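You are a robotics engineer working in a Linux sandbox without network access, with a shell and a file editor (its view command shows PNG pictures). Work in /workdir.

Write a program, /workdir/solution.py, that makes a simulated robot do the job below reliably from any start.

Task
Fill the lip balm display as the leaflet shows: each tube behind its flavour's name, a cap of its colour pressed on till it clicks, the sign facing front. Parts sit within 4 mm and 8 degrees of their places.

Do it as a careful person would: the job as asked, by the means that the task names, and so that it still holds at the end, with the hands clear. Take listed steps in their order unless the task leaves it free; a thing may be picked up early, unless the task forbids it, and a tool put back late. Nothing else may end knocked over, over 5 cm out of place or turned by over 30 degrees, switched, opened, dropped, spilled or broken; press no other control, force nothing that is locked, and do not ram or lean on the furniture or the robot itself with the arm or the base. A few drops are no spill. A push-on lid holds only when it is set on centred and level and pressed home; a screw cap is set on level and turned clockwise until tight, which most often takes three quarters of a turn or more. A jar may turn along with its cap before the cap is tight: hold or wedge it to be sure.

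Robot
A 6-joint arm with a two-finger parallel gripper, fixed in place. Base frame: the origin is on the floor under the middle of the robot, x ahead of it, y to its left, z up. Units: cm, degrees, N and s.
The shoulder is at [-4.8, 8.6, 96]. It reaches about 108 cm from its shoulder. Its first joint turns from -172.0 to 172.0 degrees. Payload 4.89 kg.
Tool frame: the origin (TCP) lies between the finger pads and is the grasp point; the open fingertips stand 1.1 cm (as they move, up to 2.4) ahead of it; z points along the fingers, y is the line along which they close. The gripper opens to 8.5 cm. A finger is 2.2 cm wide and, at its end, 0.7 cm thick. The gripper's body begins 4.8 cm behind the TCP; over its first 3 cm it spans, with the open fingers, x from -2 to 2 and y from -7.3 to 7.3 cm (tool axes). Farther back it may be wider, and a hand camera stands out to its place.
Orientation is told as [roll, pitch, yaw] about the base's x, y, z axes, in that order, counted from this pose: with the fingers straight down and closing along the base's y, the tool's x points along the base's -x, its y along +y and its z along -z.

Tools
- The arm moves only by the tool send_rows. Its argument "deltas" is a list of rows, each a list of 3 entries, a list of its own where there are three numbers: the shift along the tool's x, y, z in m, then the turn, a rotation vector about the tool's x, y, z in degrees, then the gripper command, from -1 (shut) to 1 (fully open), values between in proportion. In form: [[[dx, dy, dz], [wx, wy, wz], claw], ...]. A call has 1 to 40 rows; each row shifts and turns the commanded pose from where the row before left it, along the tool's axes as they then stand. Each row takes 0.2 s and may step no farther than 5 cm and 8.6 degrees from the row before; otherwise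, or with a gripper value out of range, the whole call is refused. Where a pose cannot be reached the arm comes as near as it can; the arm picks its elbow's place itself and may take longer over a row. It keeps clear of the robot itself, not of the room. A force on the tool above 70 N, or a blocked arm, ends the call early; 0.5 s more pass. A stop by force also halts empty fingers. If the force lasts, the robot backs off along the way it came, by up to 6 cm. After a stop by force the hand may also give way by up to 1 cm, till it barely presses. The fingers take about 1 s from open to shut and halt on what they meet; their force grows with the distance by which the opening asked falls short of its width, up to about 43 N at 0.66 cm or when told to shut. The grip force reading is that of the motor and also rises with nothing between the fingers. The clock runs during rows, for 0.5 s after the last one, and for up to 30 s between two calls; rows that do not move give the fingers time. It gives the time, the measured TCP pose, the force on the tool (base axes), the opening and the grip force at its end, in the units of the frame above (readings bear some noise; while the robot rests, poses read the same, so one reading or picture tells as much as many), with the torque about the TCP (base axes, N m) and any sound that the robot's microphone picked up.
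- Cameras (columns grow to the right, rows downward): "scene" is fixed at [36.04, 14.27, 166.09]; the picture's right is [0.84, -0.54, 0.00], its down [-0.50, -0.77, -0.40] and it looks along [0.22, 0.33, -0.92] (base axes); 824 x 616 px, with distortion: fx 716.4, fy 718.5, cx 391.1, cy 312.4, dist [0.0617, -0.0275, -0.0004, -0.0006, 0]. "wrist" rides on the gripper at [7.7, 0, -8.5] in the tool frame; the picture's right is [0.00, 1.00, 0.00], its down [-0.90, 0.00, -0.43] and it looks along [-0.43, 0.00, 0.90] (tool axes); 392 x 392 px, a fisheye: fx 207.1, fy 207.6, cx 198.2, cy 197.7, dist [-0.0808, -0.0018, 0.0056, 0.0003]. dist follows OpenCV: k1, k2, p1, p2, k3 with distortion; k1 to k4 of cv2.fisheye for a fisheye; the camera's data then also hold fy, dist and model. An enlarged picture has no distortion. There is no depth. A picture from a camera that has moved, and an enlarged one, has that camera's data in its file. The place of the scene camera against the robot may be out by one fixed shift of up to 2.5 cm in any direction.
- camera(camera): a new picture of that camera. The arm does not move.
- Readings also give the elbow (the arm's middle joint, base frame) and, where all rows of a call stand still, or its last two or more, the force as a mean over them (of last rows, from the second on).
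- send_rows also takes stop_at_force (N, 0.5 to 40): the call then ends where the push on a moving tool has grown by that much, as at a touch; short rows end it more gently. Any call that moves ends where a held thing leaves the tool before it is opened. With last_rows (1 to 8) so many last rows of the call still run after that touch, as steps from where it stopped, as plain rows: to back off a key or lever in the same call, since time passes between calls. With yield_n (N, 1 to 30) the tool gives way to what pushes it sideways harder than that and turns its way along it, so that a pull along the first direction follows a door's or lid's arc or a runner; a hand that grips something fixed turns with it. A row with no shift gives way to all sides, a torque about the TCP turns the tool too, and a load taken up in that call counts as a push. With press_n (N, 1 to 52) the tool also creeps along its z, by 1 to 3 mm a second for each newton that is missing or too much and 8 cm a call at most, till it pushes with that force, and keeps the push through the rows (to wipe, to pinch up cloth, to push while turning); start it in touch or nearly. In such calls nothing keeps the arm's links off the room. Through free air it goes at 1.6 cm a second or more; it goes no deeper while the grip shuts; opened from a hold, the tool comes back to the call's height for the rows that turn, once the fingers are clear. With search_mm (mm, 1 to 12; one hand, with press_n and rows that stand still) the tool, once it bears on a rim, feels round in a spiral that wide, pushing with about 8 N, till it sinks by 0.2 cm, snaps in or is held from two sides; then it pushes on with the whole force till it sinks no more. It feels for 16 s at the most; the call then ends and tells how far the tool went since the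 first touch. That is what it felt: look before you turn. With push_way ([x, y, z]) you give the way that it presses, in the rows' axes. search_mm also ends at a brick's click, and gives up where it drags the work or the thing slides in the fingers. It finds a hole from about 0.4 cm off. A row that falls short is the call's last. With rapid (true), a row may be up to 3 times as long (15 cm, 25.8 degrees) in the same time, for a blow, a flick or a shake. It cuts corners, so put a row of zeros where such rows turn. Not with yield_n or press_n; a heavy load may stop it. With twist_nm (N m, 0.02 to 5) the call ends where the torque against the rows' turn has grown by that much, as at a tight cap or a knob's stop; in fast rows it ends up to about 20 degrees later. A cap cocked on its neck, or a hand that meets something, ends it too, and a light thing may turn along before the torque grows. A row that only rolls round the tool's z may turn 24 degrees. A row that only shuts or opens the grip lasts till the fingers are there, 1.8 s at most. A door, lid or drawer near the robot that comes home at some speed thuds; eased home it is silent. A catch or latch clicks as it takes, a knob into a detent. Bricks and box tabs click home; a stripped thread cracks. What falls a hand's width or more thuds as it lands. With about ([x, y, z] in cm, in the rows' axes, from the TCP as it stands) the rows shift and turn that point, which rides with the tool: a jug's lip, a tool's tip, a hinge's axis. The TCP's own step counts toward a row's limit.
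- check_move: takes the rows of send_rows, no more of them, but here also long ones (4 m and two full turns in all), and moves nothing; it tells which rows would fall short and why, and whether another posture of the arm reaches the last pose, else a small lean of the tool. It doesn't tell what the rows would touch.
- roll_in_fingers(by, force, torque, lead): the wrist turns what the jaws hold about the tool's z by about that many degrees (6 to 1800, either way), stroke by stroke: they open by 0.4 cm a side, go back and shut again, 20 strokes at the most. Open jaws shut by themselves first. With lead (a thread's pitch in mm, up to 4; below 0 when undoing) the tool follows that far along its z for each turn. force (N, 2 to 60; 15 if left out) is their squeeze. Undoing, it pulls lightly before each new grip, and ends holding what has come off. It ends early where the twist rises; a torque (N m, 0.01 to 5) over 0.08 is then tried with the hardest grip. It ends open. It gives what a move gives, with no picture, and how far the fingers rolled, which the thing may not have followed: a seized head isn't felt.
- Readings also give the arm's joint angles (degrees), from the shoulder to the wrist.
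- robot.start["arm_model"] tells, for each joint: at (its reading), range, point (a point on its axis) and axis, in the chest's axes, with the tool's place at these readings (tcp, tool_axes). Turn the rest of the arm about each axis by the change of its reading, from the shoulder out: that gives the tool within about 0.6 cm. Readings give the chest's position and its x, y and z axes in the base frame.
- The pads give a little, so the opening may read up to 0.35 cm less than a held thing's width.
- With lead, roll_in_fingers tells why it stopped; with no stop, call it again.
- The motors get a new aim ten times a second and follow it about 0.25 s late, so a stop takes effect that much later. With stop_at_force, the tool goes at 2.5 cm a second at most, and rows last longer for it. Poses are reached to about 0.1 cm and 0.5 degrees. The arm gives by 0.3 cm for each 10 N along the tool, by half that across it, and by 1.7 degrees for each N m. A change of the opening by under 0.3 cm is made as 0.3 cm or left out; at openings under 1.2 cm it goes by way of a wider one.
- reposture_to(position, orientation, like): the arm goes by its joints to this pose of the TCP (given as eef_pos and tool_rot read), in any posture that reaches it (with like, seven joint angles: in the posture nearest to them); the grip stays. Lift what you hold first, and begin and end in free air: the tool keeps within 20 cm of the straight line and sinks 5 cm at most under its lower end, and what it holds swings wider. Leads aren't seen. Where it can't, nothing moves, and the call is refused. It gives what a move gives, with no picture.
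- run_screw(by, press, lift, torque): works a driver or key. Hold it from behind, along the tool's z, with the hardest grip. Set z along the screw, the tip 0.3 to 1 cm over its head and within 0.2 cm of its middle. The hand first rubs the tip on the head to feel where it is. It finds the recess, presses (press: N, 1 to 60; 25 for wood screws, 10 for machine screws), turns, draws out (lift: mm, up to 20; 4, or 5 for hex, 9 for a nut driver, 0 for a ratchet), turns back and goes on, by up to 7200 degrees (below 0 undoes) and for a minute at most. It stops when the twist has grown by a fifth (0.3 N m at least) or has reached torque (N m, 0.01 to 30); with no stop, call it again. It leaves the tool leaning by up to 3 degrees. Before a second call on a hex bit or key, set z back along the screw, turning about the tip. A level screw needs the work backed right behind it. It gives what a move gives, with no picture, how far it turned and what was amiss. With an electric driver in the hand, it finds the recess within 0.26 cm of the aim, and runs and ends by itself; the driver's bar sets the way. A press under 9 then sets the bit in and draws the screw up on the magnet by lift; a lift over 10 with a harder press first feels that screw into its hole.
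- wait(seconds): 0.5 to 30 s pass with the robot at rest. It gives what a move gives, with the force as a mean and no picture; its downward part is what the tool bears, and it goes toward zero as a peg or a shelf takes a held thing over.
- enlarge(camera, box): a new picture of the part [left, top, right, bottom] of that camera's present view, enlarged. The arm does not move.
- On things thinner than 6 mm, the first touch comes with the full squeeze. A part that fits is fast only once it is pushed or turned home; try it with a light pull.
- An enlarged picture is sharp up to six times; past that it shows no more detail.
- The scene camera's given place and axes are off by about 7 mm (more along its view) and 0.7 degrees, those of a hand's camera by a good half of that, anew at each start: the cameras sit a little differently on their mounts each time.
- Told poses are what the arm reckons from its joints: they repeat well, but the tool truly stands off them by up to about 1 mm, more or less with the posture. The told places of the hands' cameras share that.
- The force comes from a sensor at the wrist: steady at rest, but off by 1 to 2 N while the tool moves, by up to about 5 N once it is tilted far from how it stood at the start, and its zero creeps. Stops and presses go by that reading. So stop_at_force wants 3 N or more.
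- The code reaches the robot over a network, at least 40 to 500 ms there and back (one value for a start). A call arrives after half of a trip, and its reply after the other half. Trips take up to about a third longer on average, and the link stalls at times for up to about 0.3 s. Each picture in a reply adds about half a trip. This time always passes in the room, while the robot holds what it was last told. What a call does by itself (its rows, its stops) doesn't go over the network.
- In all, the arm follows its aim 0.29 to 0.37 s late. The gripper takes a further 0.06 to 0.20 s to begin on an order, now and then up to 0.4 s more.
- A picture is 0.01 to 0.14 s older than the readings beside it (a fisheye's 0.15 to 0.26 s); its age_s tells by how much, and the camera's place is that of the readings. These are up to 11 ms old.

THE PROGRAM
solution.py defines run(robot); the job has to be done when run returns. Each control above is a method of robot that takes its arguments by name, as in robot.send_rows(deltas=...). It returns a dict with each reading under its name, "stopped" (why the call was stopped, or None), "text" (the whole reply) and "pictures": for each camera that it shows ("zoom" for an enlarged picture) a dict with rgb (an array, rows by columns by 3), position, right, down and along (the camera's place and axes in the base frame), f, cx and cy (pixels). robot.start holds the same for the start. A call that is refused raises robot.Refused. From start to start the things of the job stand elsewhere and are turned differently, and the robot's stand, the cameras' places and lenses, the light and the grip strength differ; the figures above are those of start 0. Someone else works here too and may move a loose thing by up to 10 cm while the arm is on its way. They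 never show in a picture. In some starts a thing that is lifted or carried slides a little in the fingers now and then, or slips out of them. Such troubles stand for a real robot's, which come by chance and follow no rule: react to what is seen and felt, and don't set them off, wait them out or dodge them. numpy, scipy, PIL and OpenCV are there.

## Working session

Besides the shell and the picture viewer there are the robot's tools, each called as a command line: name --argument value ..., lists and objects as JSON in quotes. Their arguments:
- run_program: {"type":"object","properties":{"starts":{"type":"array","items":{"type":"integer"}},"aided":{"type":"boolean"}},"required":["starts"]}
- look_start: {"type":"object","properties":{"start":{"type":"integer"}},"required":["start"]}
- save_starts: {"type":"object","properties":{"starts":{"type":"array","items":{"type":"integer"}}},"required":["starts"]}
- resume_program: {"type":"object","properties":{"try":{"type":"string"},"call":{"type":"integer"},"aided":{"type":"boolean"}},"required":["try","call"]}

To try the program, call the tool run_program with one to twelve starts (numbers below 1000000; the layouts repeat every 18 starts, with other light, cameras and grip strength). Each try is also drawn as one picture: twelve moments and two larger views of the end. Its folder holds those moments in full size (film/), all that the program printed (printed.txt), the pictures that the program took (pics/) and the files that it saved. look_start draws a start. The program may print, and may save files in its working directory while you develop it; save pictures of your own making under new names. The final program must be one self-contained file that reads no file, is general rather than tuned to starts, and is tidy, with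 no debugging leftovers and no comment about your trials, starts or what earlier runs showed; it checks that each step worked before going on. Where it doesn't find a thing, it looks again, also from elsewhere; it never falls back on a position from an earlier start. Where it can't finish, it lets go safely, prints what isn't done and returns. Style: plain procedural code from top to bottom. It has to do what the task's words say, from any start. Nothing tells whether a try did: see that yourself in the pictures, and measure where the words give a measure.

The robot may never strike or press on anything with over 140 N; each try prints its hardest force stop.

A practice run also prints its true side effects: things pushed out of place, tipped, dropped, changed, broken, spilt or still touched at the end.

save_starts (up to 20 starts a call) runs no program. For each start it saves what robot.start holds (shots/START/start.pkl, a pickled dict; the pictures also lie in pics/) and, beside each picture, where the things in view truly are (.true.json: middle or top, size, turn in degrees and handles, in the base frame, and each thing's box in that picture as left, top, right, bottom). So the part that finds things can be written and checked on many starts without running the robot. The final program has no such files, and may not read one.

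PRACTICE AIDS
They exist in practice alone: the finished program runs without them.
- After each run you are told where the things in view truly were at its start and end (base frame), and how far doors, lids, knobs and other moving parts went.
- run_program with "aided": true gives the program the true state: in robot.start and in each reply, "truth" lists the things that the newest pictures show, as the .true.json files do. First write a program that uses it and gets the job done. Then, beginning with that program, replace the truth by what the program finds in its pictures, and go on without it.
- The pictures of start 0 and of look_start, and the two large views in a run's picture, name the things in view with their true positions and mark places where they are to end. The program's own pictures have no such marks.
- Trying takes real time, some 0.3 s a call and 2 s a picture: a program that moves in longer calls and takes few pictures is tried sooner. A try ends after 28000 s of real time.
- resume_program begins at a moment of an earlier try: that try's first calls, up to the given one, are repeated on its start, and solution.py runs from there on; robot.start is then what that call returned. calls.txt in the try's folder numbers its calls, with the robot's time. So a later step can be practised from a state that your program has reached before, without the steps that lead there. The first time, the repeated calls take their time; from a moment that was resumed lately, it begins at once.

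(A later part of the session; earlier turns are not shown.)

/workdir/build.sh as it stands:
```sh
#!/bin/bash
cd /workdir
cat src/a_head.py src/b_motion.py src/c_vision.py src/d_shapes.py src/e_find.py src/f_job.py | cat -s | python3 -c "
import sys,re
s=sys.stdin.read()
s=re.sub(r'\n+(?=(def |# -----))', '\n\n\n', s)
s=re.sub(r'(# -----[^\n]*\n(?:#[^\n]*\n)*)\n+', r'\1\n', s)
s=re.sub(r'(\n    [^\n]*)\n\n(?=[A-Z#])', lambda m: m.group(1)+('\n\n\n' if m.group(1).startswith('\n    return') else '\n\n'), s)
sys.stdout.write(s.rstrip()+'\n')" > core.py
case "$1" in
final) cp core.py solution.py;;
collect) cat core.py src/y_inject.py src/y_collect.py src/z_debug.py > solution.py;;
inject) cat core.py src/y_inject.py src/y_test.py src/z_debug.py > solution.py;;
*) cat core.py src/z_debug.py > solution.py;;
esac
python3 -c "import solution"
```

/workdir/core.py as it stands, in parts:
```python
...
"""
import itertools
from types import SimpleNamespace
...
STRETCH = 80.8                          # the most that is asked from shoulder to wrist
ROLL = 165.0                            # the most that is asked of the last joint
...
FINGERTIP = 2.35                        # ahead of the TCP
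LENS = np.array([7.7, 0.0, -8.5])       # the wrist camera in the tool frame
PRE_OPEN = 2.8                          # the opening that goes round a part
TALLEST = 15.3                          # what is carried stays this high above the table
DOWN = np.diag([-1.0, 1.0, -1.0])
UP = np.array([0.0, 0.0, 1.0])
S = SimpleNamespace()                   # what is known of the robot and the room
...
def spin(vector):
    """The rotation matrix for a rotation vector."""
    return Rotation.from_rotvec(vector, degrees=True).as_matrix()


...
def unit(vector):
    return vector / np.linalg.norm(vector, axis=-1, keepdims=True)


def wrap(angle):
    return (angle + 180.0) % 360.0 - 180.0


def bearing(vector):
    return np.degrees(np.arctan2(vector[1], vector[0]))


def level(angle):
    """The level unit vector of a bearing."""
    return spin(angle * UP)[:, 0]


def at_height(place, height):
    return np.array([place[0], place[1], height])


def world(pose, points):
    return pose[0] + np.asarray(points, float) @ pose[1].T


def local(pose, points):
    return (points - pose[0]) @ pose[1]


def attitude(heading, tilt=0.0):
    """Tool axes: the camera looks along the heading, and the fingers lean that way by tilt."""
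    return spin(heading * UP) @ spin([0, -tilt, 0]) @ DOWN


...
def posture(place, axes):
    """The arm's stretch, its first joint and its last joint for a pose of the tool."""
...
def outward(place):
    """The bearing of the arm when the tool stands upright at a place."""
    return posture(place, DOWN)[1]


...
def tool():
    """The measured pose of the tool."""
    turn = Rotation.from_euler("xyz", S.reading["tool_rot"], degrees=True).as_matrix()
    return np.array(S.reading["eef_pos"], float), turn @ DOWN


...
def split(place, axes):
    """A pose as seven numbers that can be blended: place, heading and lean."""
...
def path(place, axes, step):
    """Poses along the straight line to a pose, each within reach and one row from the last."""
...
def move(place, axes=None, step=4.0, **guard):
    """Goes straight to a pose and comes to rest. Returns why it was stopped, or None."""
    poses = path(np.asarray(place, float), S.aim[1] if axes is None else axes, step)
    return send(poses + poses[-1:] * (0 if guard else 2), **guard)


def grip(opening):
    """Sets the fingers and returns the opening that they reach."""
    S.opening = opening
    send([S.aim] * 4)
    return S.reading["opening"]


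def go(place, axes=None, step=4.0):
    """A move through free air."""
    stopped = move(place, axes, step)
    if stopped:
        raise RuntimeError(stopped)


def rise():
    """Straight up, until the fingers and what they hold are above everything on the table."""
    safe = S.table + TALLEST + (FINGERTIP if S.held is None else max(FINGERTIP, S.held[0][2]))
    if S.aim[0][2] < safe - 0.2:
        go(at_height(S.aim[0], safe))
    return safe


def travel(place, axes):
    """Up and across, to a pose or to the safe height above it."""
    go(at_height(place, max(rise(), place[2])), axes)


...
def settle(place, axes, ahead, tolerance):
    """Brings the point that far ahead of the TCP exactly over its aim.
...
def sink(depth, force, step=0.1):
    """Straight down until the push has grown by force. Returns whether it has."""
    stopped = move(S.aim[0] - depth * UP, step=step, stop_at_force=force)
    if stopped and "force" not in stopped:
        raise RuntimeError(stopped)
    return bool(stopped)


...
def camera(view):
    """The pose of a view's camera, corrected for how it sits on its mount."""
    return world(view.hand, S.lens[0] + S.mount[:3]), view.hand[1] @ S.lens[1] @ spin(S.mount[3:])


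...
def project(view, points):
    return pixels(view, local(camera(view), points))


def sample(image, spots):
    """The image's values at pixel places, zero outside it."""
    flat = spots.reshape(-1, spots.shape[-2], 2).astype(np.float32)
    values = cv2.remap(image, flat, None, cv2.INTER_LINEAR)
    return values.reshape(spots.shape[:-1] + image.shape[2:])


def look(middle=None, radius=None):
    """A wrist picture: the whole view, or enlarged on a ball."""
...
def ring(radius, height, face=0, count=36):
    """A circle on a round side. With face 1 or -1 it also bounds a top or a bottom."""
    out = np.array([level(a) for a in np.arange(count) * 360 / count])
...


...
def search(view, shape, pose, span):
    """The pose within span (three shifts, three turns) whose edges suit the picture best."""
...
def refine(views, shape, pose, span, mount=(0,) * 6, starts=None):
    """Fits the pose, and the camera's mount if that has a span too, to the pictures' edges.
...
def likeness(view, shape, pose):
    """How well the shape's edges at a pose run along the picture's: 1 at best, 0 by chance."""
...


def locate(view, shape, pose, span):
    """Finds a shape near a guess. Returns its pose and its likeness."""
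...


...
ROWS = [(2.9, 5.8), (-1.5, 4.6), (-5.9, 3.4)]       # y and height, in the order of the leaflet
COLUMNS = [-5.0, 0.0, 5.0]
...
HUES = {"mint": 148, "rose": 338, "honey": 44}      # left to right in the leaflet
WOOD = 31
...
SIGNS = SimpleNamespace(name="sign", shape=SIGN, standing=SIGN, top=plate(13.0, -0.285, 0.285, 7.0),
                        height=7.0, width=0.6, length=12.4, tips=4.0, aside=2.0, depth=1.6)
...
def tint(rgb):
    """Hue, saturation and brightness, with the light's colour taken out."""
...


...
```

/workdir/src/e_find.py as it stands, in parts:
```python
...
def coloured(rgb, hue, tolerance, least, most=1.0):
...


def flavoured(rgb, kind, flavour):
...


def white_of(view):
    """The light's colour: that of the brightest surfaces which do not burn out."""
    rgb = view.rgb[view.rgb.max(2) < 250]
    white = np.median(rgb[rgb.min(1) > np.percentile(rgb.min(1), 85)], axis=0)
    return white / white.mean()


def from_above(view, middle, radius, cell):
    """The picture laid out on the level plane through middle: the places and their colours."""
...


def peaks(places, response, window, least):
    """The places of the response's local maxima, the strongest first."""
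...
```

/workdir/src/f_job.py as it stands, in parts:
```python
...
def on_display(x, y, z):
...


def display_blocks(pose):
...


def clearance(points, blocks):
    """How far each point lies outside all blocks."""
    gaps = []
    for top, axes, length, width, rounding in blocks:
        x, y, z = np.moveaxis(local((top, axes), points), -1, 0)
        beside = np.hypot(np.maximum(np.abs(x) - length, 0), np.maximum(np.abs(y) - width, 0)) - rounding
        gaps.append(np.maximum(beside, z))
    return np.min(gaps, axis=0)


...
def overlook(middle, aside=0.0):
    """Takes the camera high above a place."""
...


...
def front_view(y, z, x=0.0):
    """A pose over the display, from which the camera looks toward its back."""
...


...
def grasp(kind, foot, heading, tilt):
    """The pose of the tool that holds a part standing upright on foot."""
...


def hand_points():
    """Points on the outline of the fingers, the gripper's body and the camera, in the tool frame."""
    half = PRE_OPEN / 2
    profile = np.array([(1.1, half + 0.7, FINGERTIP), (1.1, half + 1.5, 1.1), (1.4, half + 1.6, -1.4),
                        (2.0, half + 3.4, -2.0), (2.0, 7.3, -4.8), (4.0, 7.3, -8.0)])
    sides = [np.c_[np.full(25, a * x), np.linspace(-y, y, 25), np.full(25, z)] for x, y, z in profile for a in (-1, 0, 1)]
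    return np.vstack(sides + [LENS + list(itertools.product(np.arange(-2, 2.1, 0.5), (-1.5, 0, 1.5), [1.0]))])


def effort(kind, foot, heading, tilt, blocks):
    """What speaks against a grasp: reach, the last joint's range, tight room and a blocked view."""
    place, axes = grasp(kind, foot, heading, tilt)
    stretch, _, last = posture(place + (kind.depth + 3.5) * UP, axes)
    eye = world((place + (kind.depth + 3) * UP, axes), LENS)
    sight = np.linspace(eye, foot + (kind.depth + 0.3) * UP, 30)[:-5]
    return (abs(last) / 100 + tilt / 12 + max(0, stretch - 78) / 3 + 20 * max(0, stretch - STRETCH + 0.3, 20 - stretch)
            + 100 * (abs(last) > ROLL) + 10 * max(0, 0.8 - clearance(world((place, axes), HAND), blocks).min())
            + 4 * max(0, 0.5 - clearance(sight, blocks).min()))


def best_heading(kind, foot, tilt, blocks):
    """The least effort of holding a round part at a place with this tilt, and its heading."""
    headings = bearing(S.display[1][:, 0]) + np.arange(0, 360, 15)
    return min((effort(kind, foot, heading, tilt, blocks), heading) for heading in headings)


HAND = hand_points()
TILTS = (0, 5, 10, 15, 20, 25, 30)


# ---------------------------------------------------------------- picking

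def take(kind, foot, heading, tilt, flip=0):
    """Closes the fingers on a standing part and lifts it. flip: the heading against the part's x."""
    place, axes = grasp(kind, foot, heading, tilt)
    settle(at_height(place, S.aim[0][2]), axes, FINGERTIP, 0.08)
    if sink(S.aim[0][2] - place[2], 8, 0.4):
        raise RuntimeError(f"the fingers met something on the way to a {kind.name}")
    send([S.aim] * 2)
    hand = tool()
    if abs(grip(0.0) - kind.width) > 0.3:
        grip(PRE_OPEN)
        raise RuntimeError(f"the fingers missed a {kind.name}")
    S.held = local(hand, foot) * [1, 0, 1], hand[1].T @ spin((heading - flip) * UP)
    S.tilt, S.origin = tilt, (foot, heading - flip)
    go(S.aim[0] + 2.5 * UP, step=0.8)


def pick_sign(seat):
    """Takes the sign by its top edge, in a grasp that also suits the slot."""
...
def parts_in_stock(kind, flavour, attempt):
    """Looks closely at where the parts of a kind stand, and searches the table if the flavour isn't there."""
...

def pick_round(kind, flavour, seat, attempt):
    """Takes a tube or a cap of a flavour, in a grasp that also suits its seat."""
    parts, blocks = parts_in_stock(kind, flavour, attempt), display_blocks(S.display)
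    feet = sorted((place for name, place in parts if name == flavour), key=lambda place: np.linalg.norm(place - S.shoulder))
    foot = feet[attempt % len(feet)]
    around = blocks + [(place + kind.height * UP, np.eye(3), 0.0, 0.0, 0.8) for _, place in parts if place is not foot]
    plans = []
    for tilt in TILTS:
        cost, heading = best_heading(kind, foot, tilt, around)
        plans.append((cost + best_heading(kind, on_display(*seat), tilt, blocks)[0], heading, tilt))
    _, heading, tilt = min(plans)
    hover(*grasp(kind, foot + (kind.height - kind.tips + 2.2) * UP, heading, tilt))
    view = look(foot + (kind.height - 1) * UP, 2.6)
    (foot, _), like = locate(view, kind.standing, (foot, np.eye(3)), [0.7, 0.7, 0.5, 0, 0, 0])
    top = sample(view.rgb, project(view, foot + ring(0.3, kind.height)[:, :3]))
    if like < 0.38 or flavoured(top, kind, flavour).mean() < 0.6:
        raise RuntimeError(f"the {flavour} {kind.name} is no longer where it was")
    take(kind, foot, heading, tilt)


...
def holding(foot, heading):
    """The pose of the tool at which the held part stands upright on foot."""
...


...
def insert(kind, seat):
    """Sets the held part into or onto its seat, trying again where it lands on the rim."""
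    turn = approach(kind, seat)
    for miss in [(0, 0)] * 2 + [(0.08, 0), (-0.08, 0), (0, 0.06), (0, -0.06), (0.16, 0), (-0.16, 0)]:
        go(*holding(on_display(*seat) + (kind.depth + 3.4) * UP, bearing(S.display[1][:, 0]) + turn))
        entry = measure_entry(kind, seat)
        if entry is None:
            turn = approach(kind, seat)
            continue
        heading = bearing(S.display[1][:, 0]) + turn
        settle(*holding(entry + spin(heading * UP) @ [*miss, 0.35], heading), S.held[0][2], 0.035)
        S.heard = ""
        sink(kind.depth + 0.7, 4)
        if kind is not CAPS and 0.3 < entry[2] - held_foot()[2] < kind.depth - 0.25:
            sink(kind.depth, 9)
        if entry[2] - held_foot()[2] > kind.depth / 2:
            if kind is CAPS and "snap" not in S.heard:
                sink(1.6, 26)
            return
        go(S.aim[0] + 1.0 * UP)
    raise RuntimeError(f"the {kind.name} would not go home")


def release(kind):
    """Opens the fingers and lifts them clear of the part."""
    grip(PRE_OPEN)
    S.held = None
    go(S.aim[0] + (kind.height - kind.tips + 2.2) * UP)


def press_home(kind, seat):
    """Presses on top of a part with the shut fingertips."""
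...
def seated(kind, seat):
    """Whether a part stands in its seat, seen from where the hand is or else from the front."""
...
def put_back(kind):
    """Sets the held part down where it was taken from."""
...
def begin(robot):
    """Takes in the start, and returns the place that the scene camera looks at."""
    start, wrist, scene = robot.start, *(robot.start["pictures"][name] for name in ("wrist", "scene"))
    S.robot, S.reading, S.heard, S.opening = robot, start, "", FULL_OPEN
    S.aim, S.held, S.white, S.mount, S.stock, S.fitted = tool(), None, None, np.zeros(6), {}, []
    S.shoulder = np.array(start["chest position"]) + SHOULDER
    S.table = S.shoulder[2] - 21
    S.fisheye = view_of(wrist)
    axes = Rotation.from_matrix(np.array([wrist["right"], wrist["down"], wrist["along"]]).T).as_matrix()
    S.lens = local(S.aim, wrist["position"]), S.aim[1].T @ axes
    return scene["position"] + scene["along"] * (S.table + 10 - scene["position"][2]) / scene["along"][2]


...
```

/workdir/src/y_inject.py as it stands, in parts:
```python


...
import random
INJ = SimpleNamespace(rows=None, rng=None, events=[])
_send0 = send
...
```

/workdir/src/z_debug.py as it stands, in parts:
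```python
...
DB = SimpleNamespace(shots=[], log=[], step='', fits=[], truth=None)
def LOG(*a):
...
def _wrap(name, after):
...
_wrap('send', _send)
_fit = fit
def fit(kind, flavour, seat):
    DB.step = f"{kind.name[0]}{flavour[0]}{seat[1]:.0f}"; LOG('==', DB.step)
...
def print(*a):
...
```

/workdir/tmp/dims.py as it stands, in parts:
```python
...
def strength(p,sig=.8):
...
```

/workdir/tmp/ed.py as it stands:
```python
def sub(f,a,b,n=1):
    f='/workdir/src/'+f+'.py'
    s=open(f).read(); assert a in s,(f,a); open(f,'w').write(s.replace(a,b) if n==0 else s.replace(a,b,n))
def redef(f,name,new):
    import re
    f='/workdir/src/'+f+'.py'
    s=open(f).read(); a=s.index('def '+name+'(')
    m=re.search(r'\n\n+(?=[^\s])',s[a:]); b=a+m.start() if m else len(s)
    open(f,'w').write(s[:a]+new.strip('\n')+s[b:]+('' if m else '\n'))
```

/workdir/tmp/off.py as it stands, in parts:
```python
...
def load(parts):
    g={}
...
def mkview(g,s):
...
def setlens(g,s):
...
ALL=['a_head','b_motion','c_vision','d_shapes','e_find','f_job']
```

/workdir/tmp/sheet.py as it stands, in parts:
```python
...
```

View /workdir/tmp/s.jpg

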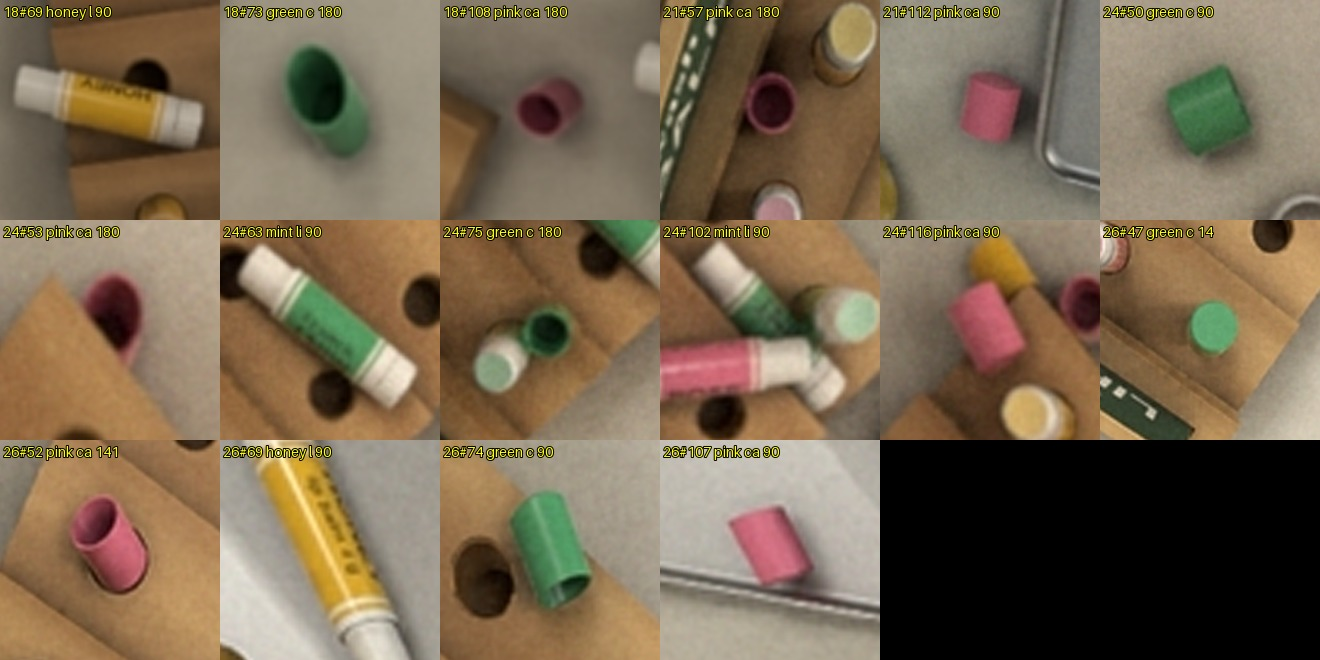

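```bash
cd /workdir; cat > tmp/w2.py <<'E'
import sys,re,ast
sys.path.insert(0,'/workdir/tmp')
from off import *
g=load(ALL); S=g['S']
globals().update({k:v for k,v in g.items() if not k.startswith('__')})
import collections
R=collections.defaultdict(list)
for d in sorted(glob.glob('runs/01[46]*')):
    sh=pickle.load(open(d+'/shots.pkl','rb')); setlens(g,sh[0]); s=sh[-1]
    S.mount=s['mount']; S.display=s['display']; S.white=s['white']; v=mkview(g,s); eye=camera(v)[0]
    def add(k,P):
        h,sa,li=tint(sample(v.rgb,project(v,np.array(P)))); R[k].append([np.median(h),np.median(sa),np.percentile(h,90),np.percentile(sa,90)])
    add('wood',[on_display(x,y+dy,z) for y,z in ROWS[1:] for x in (-7,-2.5,2.5,7) for dy in(-1.5,-1,-.5)])
    for x,f in zip(COLUMNS,HUES):
        P=[on_display(x,y,z+4.7) for y,z in ROWS[:2]]; add(f+'top',P)
        add(f+'side',[p-UP*k+0.79*unit(at_height(eye-p,0)) for p in P for k in (0.5,1,2.6,3.2)])
for k,v in R.items(): print(k,np.percentile(v,[0,50,100],axis=0).T.round(2).tolist())
E
python3 tmp/w2.py
```

```text
wood [[30.3, 30.87, 31.66], [0.44, 0.46, 0.48], [31.52, 32.63, 34.24], [0.46, 0.49, 0.5]]
minttop [[141.96, 143.98, 146.29], [0.45, 0.47, 0.48], [142.19, 144.19, 146.51], [0.46, 0.47, 0.49]]
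mintside [[94.03, 107.54, 133.68], [0.33, 0.35, 0.4], [117.38, 128.24, 140.22], [0.36, 0.4, 0.46]]
rosetop [[339.45, 341.02, 342.78], [0.45, 0.47, 0.49], [339.52, 341.14, 342.86], [0.46, 0.48, 0.49]]
roseside [[344.58, 348.83, 354.97], [0.46, 0.47, 0.49], [349.59, 353.77, 359.45], [0.48, 0.5, 0.51]]
honeytop [[41.97, 42.91, 43.67], [0.7, 0.76, 0.79], [42.44, 43.09, 43.91], [0.71, 0.77, 0.8]]
honeyside [[40.13, 41.42, 42.99], [0.79, 0.81, 0.83], [41.04, 42.5, 43.83], [0.81, 0.83, 0.87]]
```

```bash
cd /workdir; cat > tmp/e.py <<'E'
import sys; sys.path.insert(0,'/workdir/tmp')
from ed import *
# ---- motion
redef('b_motion','hover','''
def lower(place, axes):
    """Down to a pose, stopping at anything that is in the way."""
    stopped = move(place, axes, stop_at_force=8)
    if stopped:
        raise RuntimeError(stopped)
    go(place, axes)


def hover(place, axes):
    """Up, across and down to a pose."""
    travel(place, axes)
    lower(place, axes)
''')
# ---- colours
sub('e_find','def white_of(','''def painted(rgb, flavour):
    """Whether colours are those of a cap or a tube's label, in light or in shade."""
    tolerance = min(40, 0.6 * abs(wrap(HUES[flavour] - WOOD)))
    return coloured(rgb, HUES[flavour], tolerance, 0.6 * CAPS.strength[flavour])


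def white_of(''')
open('/workdir/src/e_find.py','a').write('''

def spot_patches(views, kind, flavour, middle, radius, cell):
    """The places round middle at which all views show a part-sized patch of the flavour's colour."""
    response, blur = 1.0, (0.37 + 0.1 * kind.height) / cell
    heights = middle[2] + np.arange(-4.4, 4.5, 0.4)
    for view in views:
        places, rgb = map(np.array, zip(*(from_above(view, at_height(middle, z), radius, cell) for z in heights)))
        narrow, wide = (ndimage.gaussian_filter(painted(rgb, flavour).astype(np.float32), (0, s, s)) for s in (blur, 2.5 * blur))
        response = response * np.maximum(narrow - wide, 0)
    return peaks(places, response, 5, 0.025)
''')
# ---- planning
redef('f_job','hand_points','''
def hand_points(opening):
    """Points on the outline of the fingers, the gripper's body and the camera, in the tool frame."""
    half = opening / 2
    profile = np.array([(1.1, half + 0.7, FINGERTIP), (1.1, half + 1.5, 1.1), (1.4, half + 1.6, -1.4),
                        (2.0, half + 3.4, -2.0), (2.0, 7.3, -4.8), (4.0, 7.3, -8.0), (6.0, 6.0, -20.0)])
    sides = [np.c_[np.full(25, a * x), np.linspace(-y, y, 25), np.full(25, z)] for x, y, z in profile for a in (-1, 0, 1)]
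    return np.vstack(sides + [LENS + list(itertools.product(np.arange(-2, 2.1, 0.5), (-1.5, 0, 1.5), [1.0]))])


def strain(place, axes, lift, blocks, opening=PRE_OPEN):
    """What speaks against a pose and a lift from it: reach, the last joint's range and tight room."""
    stretch, _, last = posture(place + lift * UP, axes)
    return (max(0, stretch - 78) / 3 + 20 * max(0, stretch - STRETCH + 0.3, 20 - stretch)
            + abs(last) / 100 + 100 * (abs(last) > ROLL)
            + 10 * max(0, 0.8 - clearance(world((place, axes), hand_points(opening)), blocks).min()))
''')
sub('f_job','def hand_points','@functools.cache\ndef hand_points')
sub('a_head','import itertools','import functools\nimport itertools')
redef('f_job','effort','''
def effort(kind, foot, heading, tilt, blocks):
    """What speaks against a grasp of a standing part: its strain, its tilt and a blocked view."""
    place, axes = grasp(kind, foot, heading, tilt)
    eye = world((place + (kind.depth + 3) * UP, axes), LENS)
    sight = np.linspace(eye, foot + (kind.depth + 0.3) * UP, 30)[:-5]
    return strain(place, axes, kind.depth + 3.5, blocks) + tilt / 12 + 4 * max(0, 0.5 - clearance(sight, blocks).min())
''')
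sub('f_job','''HAND = hand_points()
TILTS = (0, 5, 10, 15, 20, 25, 30)


''','')
sub('a_head','DOWN = np','TILTS = (0, 5, 10, 15, 20, 25, 30)      # of the fingers against a standing part\nTUMBLE = -50.0                          # their tilt before a fallen part gets a quarter turn\nDOWN = np')
sub('f_job','def clearance(','''def all_blocks():
    """The display with the parts in it, and the parts that were last seen in stock."""
    return display_blocks(S.display) + [(foot + kind.height * UP, np.eye(3), 0.0, 0.0, 0.8)
                                        for kind in (TUBES, CAPS) for foot in S.waiting[kind.name]]


def clearance(''')
sub('f_job','''    S.tilt, S.origin = tilt, (foot, heading - flip)
''','''    S.tilt, S.origin, S.heard = tilt, (foot, heading - flip), ""
''')
sub('f_job','''        S.heard = ""
        sink(kind.depth + 0.7, 4)''','''        sink(kind.depth + 0.7, 4)''')
sub('f_job','''        go(*holding(on_display(*seat) + (kind.depth + 3.4)''','''        lower(*holding(on_display(*seat) + (kind.depth + 3.4)''')
redef('f_job','pick_round','''
def next_in_stock(kind, flavour, attempt):
    """The foot of the part to be taken next. The others are noted as standing in the way."""
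    parts = parts_in_stock(kind, flavour, attempt)
    feet = sorted((place for name, place in parts if name == flavour), key=lambda place: np.linalg.norm(place - S.shoulder))
    foot = feet[attempt % len(feet)]
    S.waiting[kind.name] = [place for _, place in parts if place is not foot]
    return foot


def pick_round(kind, flavour, foot, seat):
    """Takes a standing tube or cap, in a grasp that also suits its seat."""
    plans = []
    for tilt in TILTS:
        cost, heading = best_heading(kind, foot, tilt, all_blocks())
        plans.append((cost + best_heading(kind, on_display(*seat), tilt, display_blocks(S.display))[0], heading, tilt))
    _, heading, tilt = min(plans)
    hover(*grasp(kind, foot + (kind.height - kind.tips + 2.2) * UP, heading, tilt))
    view = look(foot + (kind.height - 1) * UP, 2.6)
    (foot, _), like = locate(view, kind.standing, (foot, np.eye(3)), [0.7, 0.7, 0.5, 0, 0, 0])
    top = sample(view.rgb, project(view, foot + ring(0.3, kind.height)[:, :3]))
    if like < 0.38 or flavoured(top, kind, flavour).mean() < 0.6:
        raise RuntimeError(f"the {flavour} {kind.name} is no longer where it was")
    take(kind, foot, heading, tilt)


# ---------------------------------------------------------------- parts that have fallen
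# A fallen part has a middle, and its top is tipped from upright toward a heading.

def tipped(kind, middle, heading, tip):
    """The pose of a fallen part."""
    axes = spin(heading * UP) @ spin([0, tip, 0])
    return middle - axes[:, 2] * kind.height / 2, axes


def top_of_cap(views, middle, axis):
    """The way to a cap's closed end, by whether the end that is best seen is dark inside its rim."""
    view, end = max(itertools.product(views, (axis, -axis)), key=lambda seen: unit(camera(seen[0])[0] - middle) @ seen[1])
    pose = tipped(CAPS, middle, bearing(end), np.degrees(np.arccos(end[2])))
    inside, rim = (tint(sample(view.rgb, project(view, world(pose, ring(radius, CAPS.height)[:, :3]))))[2] for radius in (0.3, 0.7))
    return -end if np.median(inside) < 0.72 * np.percentile(rim, 75) else end


def examine(kind, flavour, guess, stands):
    """Looks closely from two stands. Returns the middle, heading and tip of a part there, or None."""
    views = []
    for stand in stands:
        travel(*stand)
        views.append(look(guess, 5))
    for middle in spot_patches(views, kind, flavour, guess, 1.5 + kind.height / 2, 0.08)[:1]:
        fits = []
        for heading, tip in [(0, 0), *itertools.product(range(0, 360, 30), (45, 90, 135))]:
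            lean = np.sin(np.radians(tip))
            span = [0.3 * (1 - lean), 0.3, 0.4 * lean, 15 * lean, 0, 0]
            fits.append([search(view, kind.shape, tipped(kind, middle, heading, tip), span) for view in views])
        starts = [pose for pose, _ in max(fits, key=lambda found: sum(like for _, like in found))]
        pose = refine(views, kind.shape, starts[0], [0.6, 0.6, 0.6, 15, 15, 0], starts=starts)
        if min(likeness(view, kind.shape, pose) for view in views) > 0.42:
            middle, axis = world(pose, kind.height / 2 * UP), pose[1][:, 2]
            axis = top_of_cap(views, middle, axis) if kind is CAPS else axis
            return middle, bearing(axis), np.degrees(np.arccos(axis[2]))
    return None


def find_fallen(kind, flavour, near):
    """Searches round a place, from ever more sides, for a part that is neither fitted nor in stock."""
    seen, tried = [], []
    for ahead, aside in ((0, -11), (0, 11), (18, 0), (0, 30), (0, -30), (-18, 0)):
        overlook(near + ahead * level(outward(near)), aside)
        stand, view = S.aim, look()
        for other_stand, other in seen:
            guesses = [guess for guess in spot_patches([view, other], kind, flavour, at_height(near, S.table + 4.8), 45, 0.3)
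                       if clearance(guess, all_blocks()) > 0.2
                       and (guess[2] < S.table + 3.3 or np.abs(local(S.display, guess)[:2]).max() < 9)
                       and all(np.linalg.norm(guess - place) > 1.5 for place in tried)]
            for guess in sorted(guesses[:6], key=lambda guess: np.linalg.norm(guess - near))[:3]:
                tried.append(guess)
                found = examine(kind, flavour, guess, (stand, other_stand))
                if found:
                    return found
        seen.append((stand, view))
    return None


def pinch(middle, heading, tilt):
    """The pose of the tool that holds a fallen part by its middle, with the fingertips just off the table."""
    lean, axes = abs(np.sin(np.radians(tilt))), attitude(heading, tilt)
    return middle + (1.1 * lean - 0.55) * UP - 0.2 * lean * level(heading) - FINGERTIP * axes[:, 2], axes


def free_place():
    """A bare place on the table, and a heading along which the hand can lean both ways there."""
    overlook(S.display[0] - 12 * level(outward(S.display[0])))
    places, rgb = from_above(look(), S.display[0], 40, 0.5)
    light, blocks = np.log(rgb + 8), all_blocks()
    beside = (np.abs(np.linalg.norm(places - S.display[0], axis=2) - 17) < 4) & (rgb.min(2) > 20)
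    bare = np.abs(light - np.median(light[beside], axis=0)).max(2) < 0.25
    bare &= ndimage.gaussian_gradient_magnitude(light.mean(2), 1) < 0.03
    room = np.minimum(0.5 * ndimage.distance_transform_edt(np.pad(bare, 1))[1:-1, 1:-1], 7).astype(np.float32)
    plans = []
    for spot, own in zip(places[::4, ::4].reshape(-1, 3), room[::4, ::4].ravel()):
        for heading in outward(spot) + np.arange(-120, 121, 30) if own > min(4, 0.8 * room.max()) else ():
            swing = spot + np.multiply.outer(np.linspace(-18, 18, 19), level(heading))
            swept = sample(room, (swing - places[0, 0])[:, :2] / 0.5).mean()
            cost = sum(strain(*pinch(spot + UP, heading, tilt), 15, blocks) for tilt in (TUMBLE, TUMBLE + 90))
            plans.append((cost - swept - own / 2, tuple(spot), heading))
    _, spot, heading = min(plans)
    return np.array(spot), heading


def pinch_from_above(kind, middle, heading, tip):
    """The pose of the tool and the part's width for the least cramped upright grasp of a fallen part."""
    axis, blocks, plans = tipped(kind, middle, heading, tip)[1][:, 2], all_blocks(), []
    for turn, along in itertools.product(heading + np.arange(0, 360, 15), (0, -0.6, 0.6)):
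        endwise = abs(level(turn + 90) @ axis)
        if endwise < 0.1 or endwise > 0.97:
            width, hand = kind.height if endwise > 0.5 else kind.width, pinch(middle + along * level(turn), turn, 0)
            plans.append((strain(*hand, 3, blocks, width + 1.25) + 2 * (abs(along) + endwise), hand, width))
    return min(plans, key=lambda plan: plan[0])[1:]


def shift(kind, hand, width, pose, goal):
    """Takes a fallen part with the tool at hand, and sets it down turned from pose to goal."""
    grip(width + 1.25)
    hover(hand[0] + 3 * UP, hand[1])
    settle(hand[0] + 3 * UP, hand[1], FINGERTIP, 0.1)
    if sink(3, 5):
        go(S.aim[0] + 0.25 * UP)
    try:
        if abs(grip(0.0) - width) > 0.35:
            raise RuntimeError(f"the fingers missed a fallen {kind.name}")
        S.held = local(tool(), pose[0]), tool()[1].T @ pose[1]
        go(S.aim[0] + 2.5 * UP, step=0.8)
        rise()
        axes = goal[1] @ S.held[1].T
        hover(goal[0] - axes @ S.held[0] + 1.5 * UP, axes)
        sink(3, 4)
    finally:
        S.held = None
        grip(width + 1.25)
    lower(S.aim[0] + 4 * UP, S.aim[1])


def stand_up(kind, flavour, near):
    """Brings a fallen part to a free place and turns it upright there. Returns its foot, or None."""
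    spot = None
    for _ in range(7):
        found = find_fallen(kind, flavour, near)
        if found is None:
            return None
        middle, heading, tip = found
        if tip < 12:
            return middle - kind.height / 2 * UP
        if spot is None:
            spot, toward = free_place()
        if np.linalg.norm(middle - spot) < 5:
            heading, tip = (toward, 180) if tip > 135 else (toward + wrap(2 * (heading - toward)) / 2, 90)
            hand, width, new_tip = pinch(middle, heading, TUMBLE), kind.width, tip - 90
        else:
            (hand, width), new_tip = pinch_from_above(kind, middle, heading, tip), tip
            if tip > 165:
                heading, tip, new_tip = bearing(-hand[1][:, 0]), 180, 180
        near = spot + (0.8 + abs(np.cos(np.radians(new_tip))) * (kind.height / 2 - 0.8)) * UP
        shift(kind, hand, width, tipped(kind, middle, heading, tip), tipped(kind, near, toward, new_tip))
    return None


def pick(kind, flavour, seat, attempt):
    """Takes the part for a seat. One that has fallen comes first."""
    grip(PRE_OPEN)
    if kind is SIGNS:
        return pick_sign(seat)
    foot = None
    if (kind.name, flavour) in S.fallen:
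        foot = stand_up(kind, flavour, S.fallen[kind.name, flavour])
        grip(PRE_OPEN)
    if foot is None:
        return pick_round(kind, flavour, next_in_stock(kind, flavour, attempt), seat)
    pick_round(kind, flavour, foot, seat)
    del S.fallen[kind.name, flavour]
''')
redef('f_job','release','''
def release(kind):
    """Opens the fingers and lifts them clear of the part."""
    S.held, S.let_go = None, S.aim[0]
    grip(PRE_OPEN)
    go(S.aim[0] + (kind.height - kind.tips + 2.2) * UP)
''')
redef('f_job','fit','''
def capped(flavour, seat):
    """Whether a cap hides the white neck of the tube at a seat."""
    travel(*front_view(seat[1] - 2, seat[2] + CAPS.height + 11, seat[0]))
    view = look(on_display(*seat) + UP, 3)
    toward = bearing(camera(view)[0] - on_display(*seat))
    neck = [on_display(*seat) + 0.66 * level(toward + turn) + z * UP for turn in (-25, 0, 25) for z in (0.9, 1.0, 1.1)]
    return painted(sample(view.rgb, project(view, np.array(neck))), flavour).mean() > 0.5


def secure(kind, flavour, seat):
    """Whether a part that has left the fingers is home. One that sits loose is pressed home."""
    if (kind is not CAPS or "snap" in S.heard) and seated(kind, seat):
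        return True
    if kind is CAPS and not capped(flavour, seat):
        return False
    press_home(kind, seat)
    return seated(kind, seat) and (kind is not CAPS or capped(flavour, seat))


def fit(kind, flavour, seat):
    """Fetches one part and seats it."""
    for attempt in range(10):
        try:
            if S.held is None and S.let_go is None:
                pick(kind, flavour, seat, attempt)
            if S.held is not None:
                insert(kind, seat)
                release(kind)
            home, place, S.let_go = secure(kind, flavour, seat), S.let_go, None
            if home:
                return
            S.fallen[kind.name, flavour] = place
        except RuntimeError as trouble:
            print(f"Trying again: {trouble}.")
            if S.held is not None and grip(0.0) < 0.3:
                release(kind)
    raise LookupError(f"the {flavour} {kind.name} could not be seated")
''')
sub('f_job','''    S.aim, S.held, S.white, S.mount, S.stock, S.fitted = tool(), None, None, np.zeros(6), {}, []
''','''    S.aim, S.held, S.let_go, S.white, S.mount = tool(), None, None, None, np.zeros(6)
    S.stock, S.waiting, S.fallen, S.fitted = {}, {"tube": [], "cap": []}, {}, []
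''')
E
python3 tmp/e.py; grep -n "S.fitted" src/f_job.py
```

```text
13:                     for kind, seat in S.fitted]
34:    shape = np.vstack([DISPLAY] + [shifted(kind.top, seat) for kind, seat in S.fitted])
630:    S.stock, S.waiting, S.fallen, S.fitted = {}, {"tube": [], "cap": []}, {}, []
656:            S.fitted = [part for part in S.fitted if np.any(part[1][:2] != seat[:2])]
658:            S.fitted.append((kind, seat))
```

```bash
cd /workdir; cat > tmp/e.py <<'E'
import sys; sys.path.insert(0,'/workdir/tmp')
from ed import *
sub('f_job','''            S.fitted = [part for part in S.fitted if np.any(part[1][:2] != seat[:2])]
            fit(kind, flavour, seat)
            S.fitted.append((kind, seat))
''','''            fit(kind, flavour, seat)
            S.fitted = [part for part in S.fitted if np.any(part[1][:2] != seat[:2])] + [(kind, seat)]
''')
sub('f_job','''    headings = bearing(S.display[1][:, 0]) + np.arange(0, 360, 15)
''','''    headings = bearing(S.display[1][:, 0]) + np.arange(0, 360, 15)
    blocks = [block for block in blocks if block[4] == 0 or np.hypot(*(block[0] - foot)[:2]) > 0.8]
''')
sub('f_job','''    return seated(kind, seat) and (kind is not CAPS or capped(flavour, seat))
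''','''    if kind is CAPS:
        return capped(flavour, seat) and ("snap" in S.heard or seated(kind, seat))
    return seated(kind, seat)
''')
sub('z_debug',"_fit = fit\n",'''def _near_truth(p, r=2.5):
    return [(x['name'], x['centre'], x.get('tilt'), x.get('yaw')) for x in DB.truth or [] if np.linalg.norm(np.array(x['centre']) - p) < r]
_wrap('examine', lambda r, k, f, gs, st: LOG(f'  #{len(DB.shots) - 1} examine', gs, '->', r and (np.round(r[0], 2).tolist(), round(r[1]), round(r[2])), _near_truth(gs)))
_wrap('free_place', lambda r: LOG(f'  #{len(DB.shots) - 1} free', r[0], float(r[1])))
_wrap('capped', lambda r, f, s: LOG(f'  #{len(DB.shots) - 1} capped', r))
_wrap('secure', lambda r, k, f, s: LOG('  secure', r, S.heard))
_wrap('shift', lambda r, k, h, w, p, gl: LOG('  shifted', h[0], float(w), 'to', gl[0], np.round(gl[1][:, 2], 2)))
_wrap('stand_up', lambda r, k, f, n: LOG('  STOOD', r))
_wrap('press_home', lambda r, k, s: LOG('  pressed', S.heard))
_fit = fit
''')
E
python3 tmp/e.py
cat > src/y_test.py <<'E'


_fit0 = fit
def fit(kind, flavour, seat):
    if INJ.rng is None: INJ.rng = random.Random(int(S.display[0][0] * 100000))
    key = tuple(seat[:2])
    if key in INJ.events: return
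    drop = kind is not SIGNS and INJ.rng.random() < 0.45
    INJ.rows = (INJ.rng.randint(5, 16) if INJ.rng.random() < 0.75 else INJ.rng.randint(16, 60)) if drop else None
    try: _fit0(kind, flavour, seat)
    except LookupError as t:
        print('FAILED', t); INJ.events.append(key)
        if S.held is not None: put_back(kind)
        S.let_go = None; S.fallen.clear()
_shift0 = shift
def shift(*a):
    INJ.rows = None
    return _shift0(*a)
E
sed -i 's/INJ = SimpleNamespace(rows=None,/INJ = SimpleNamespace(armed=False, rows=None,/' src/y_inject.py
./build.sh inject; cat > tmp/rec.py <<'E'
import sys,glob,re
for d in sorted(glob.glob(f'runs/{sys.argv[1]}*')):
    print('#####',d[5:]); step=''; on=False
    for l in open(d+'/log.txt'):
        if '==' in l: step=l.split('== ')[1].strip(); on=False
        if 'DROP' in l: on=True; print(step,l.split('foot')[1].strip()); continue
        if on and re.search(r'examine|free|secure|STOOD|PRINT|capped|pressed',l) and 'left the tool' not in l:
            l=re.sub(r'^\d+ +','',l.rstrip()).replace(', ',',').replace('lip balm','').replace('PRINT ','')
            if 'secure True' in l: print('   OK'); continue
            if 'secure False' in l or 'capped False' in l: continue
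            print('   ',l[:135])
E
```

```text
(no output)
```

run_program --starts '[18,24]' --aided true

```text
start 18: the program ran to its end; ended at 3102 s after 1740 calls; force stops 0; side effects: none; picture: runs/017_start18/film.png
truly, at the start (base frame, cm): lip balm display middle [65.9, 40.5, 78.2], turned -64.0 degrees; mint lip balm middle [61.0, 61.4, 77.6], turned -81.0 degrees; mint lip balm middle [57.2, 56.1, 77.6], turned -31.0 degrees; mint lip balm middle [64.8, 66.7, 77.6], turned 19.0 degrees; rose lip balm middle [55.7, 65.2, 77.6], turned -81.0 degrees; rose lip balm middle [61.7, 56.9, 77.6], turned -31.0 degrees; rose lip balm middle [65.5, 62.2, 77.6], turned 19.0 degrees; honey lip balm middle [56.4, 60.7, 77.6], turned -81.0 degrees; honey lip balm middle [60.2, 66.0, 77.6], turned -31.0 degrees; honey lip balm middle [66.3, 57.6, 77.6], turned 19.0 degrees; display sign middle [74.5, 18.4, 78.0], turned -99.0 degrees; green cap middle [53.2, 15.7, 75.3], turned -102.0 degrees; green cap middle [59.0, 22.9, 75.3], turned -102.0 degrees; green cap middle [62.1, 18.0, 75.3], turned -102.0 degrees; pink cap middle [54.0, 19.7, 75.3], turned -102.0 degrees; pink cap middle [63.0, 22.0, 75.3], turned -102.0 degrees
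truly, at the end (base frame, cm): lip balm display middle [65.9, 40.5, 78.2], turned -64.0 degrees; mint lip balm middle [58.3, 42.4, 78.5], turned 16.0 degrees; mint lip balm middle [66.3, 46.3, 80.9], turned -70.0 degrees; mint lip balm middle [62.3, 44.3, 79.7], turned -7.0 degrees; rose lip balm middle [57.2, 71.5, 74.8], turned 15.0 degrees; rose lip balm middle [67.4, 43.4, 80.5], turned 175.0 degrees; rose lip balm middle [64.6, 39.8, 79.7], turned -21.0 degrees; honey lip balm middle [70.7, 37.3, 80.9], turned -94.0 degrees; honey lip balm middle [66.7, 35.4, 79.7], turned -45.0 degrees; honey lip balm middle [75.1, 27.3, 74.8], turned -112.0 degrees; display sign middle [72.0, 43.5, 84.4], turned -64.0 degrees; green cap middle [66.3, 46.3, 83.6], turned 1.0 degrees; green cap middle [62.3, 44.3, 82.4], turned -85.0 degrees; green cap middle [58.3, 42.4, 81.2], turned 2.0 degrees; pink cap middle [64.6, 39.8, 82.4], turned -87.0 degrees; pink cap middle [63.0, 22.0, 75.3], turned -102.0 degrees
Trying again: stopped in row 1: the held thing left the tool.
Trying again: the tube would not go home.
Trying again: the tube would not go home.
Trying again: the tube would not go home.
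Trying again: the tube would not go home.
Trying again: the tube would not go home.
Trying again: the tube would not go home.
Trying again: the tube would not go home.
Trying again: the tube would not go home.
FAILED the rose tube could not be seated
Trying again: stopped in row 1: the held thing left the tool.
Trying again: stopped in row 1: the held thing left the tool.
Trying again: stopped in row 1: the held thing left the tool.
Trying again: stopped in row 1: the held thing left the tool.
Trying again: stopped in row 2: the force on the tool changed by as much as was asked; the commanded pose now lies on the row's line, as far along as the tool got.
Trying again: the fingers missed a fallen tube.
Trying again: the fingers missed a fallen tube.
Trying again: the fingers missed a fallen tube.
Trying again: the mint tube is no longer where it was.
FAILED no rose tube was found
FAILED no honey tube was found
real 1772 cpu 646

start 24: the program ran to its end; ended at 2321 s after 1232 calls; force stops 0; side effects: balm honey on the floor; picture: runs/017_start24/film.png
truly, at the start (base frame, cm): lip balm display middle [64.3, 40.9, 78.2], turned -110.0 degrees; mint lip balm middle [59.3, 60.3, 77.6], turned -93.0 degrees; mint lip balm middle [54.5, 56.0, 77.6], turned -43.0 degrees; mint lip balm middle [64.1, 64.7, 77.6], turned 7.0 degrees; rose lip balm middle [55.0, 65.2, 77.6], turned -93.0 degrees; rose lip balm middle [59.1, 55.8, 77.6], turned -43.0 degrees; rose lip balm middle [63.9, 60.1, 77.6], turned 7.0 degrees; honey lip balm middle [54.7, 60.6, 77.6], turned -93.0 degrees; honey lip balm middle [59.6, 64.9, 77.6], turned -43.0 degrees; honey lip balm middle [63.7, 55.5, 77.6], turned 7.0 degrees; display sign middle [66.1, 19.1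, 78.0], turned -86.0 degrees; green cap middle [45.7, 16.6, 75.3], turned -102.0 degrees; green cap middle [51.4, 23.8, 75.3], turned -102.0 degrees; green cap middle [54.6, 18.9, 75.3], turned -102.0 degrees; pink cap middle [46.5, 20.6, 75.3], turned -102.0 degrees; pink cap middle [55.5, 23.0, 75.3], turned -102.0 degrees
truly, at the end (base frame, cm): lip balm display middle [64.3, 40.9, 78.2], turned -110.0 degrees; mint lip balm middle [64.8, 39.1, 82.9], turned 44.0 degrees; mint lip balm middle [68.8, 44.6, 80.9], turned -104.0 degrees; mint lip balm middle [64.6, 46.1, 79.7], turned -68.0 degrees; rose lip balm middle [67.1, 39.9, 80.9], turned -154.0 degrees; rose lip balm middle [70.3, 55.4, 74.8], turned -50.0 degrees; rose lip balm middle [48.5, 41.8, 74.8], turned 83.0 degrees; honey lip balm middle [64.3, 34.9, 82.9], turned -170.0 degrees; honey lip balm middle [61.2, 36.7, 79.7], turned -53.0 degrees; display sign middle [70.5, 38.6, 84.4], turned -110.0 degrees; green cap middle [68.8, 44.6, 83.6], turned -172.0 degrees; green cap middle [64.6, 46.1, 82.4], turned -96.0 degrees; green cap middle [54.6, 18.9, 75.3], turned -102.0 degrees; pink cap middle [67.1, 39.9, 83.6], turned -166.0 degrees; pink cap middle [55.5, 23.0, 75.3], turned -102.0 degrees; pink cap middle [53.8, 14.9, 75.3], turned -102.0 degrees
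Trying again: stopped in row 1: the held thing left the tool.
Trying again: stopped in row 1: the held thing left the tool.
Trying again: stopped in row 2: the force on the tool changed by as much as was asked; the commanded pose now lies on the row's line, as far along as the tool got.
Trying again: stopped in row 2: the force on the tool changed by as much as was asked; the commanded pose now lies on the row's line, as far along as the tool got.
Trying again: stopped in row 2: the force on the tool changed by as much as was asked; the commanded pose now lies on the row's line, as far along as the tool got.
Trying again: stopped in row 2: the force on the tool changed by as much as was asked; the commanded pose now lies on the row's line, as far along as the tool got.
Trying again: stopped in row 2: the force on the tool changed by as much as was asked; the commanded pose now lies on the row's line, as far along as the tool got.
Trying again: stopped in row 2: the force on the tool changed by as much as was asked; the commanded pose now lies on the row's line, as far along as the tool got.
Trying again: stopped in row 2: the force on the tool changed by as much as was asked; the commanded pose now lies on the row's line, as far along as the tool got.
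Trying again: stopped in row 2: the force on the tool changed by as much as was asked; the commanded pose now lies on the row's line, as far along as the tool got.
FAILED the honey tube could not be seated
Trying again: stopped in row 1: the held thing left the tool.
Trying again: stopped in row 1: the held thing left the tool.
FAILED no rose tube was found
Trying again: stopped in row 1: the held thing left the tool.
Trying again: the mint tube is no longer where it was.
FAILED no mint tube was found
FAILED no rose tube was found
Trying again: stopped in row 1: the held thing left the tool.
FAILED no honey tube was found
real 1228 cpu 429
```

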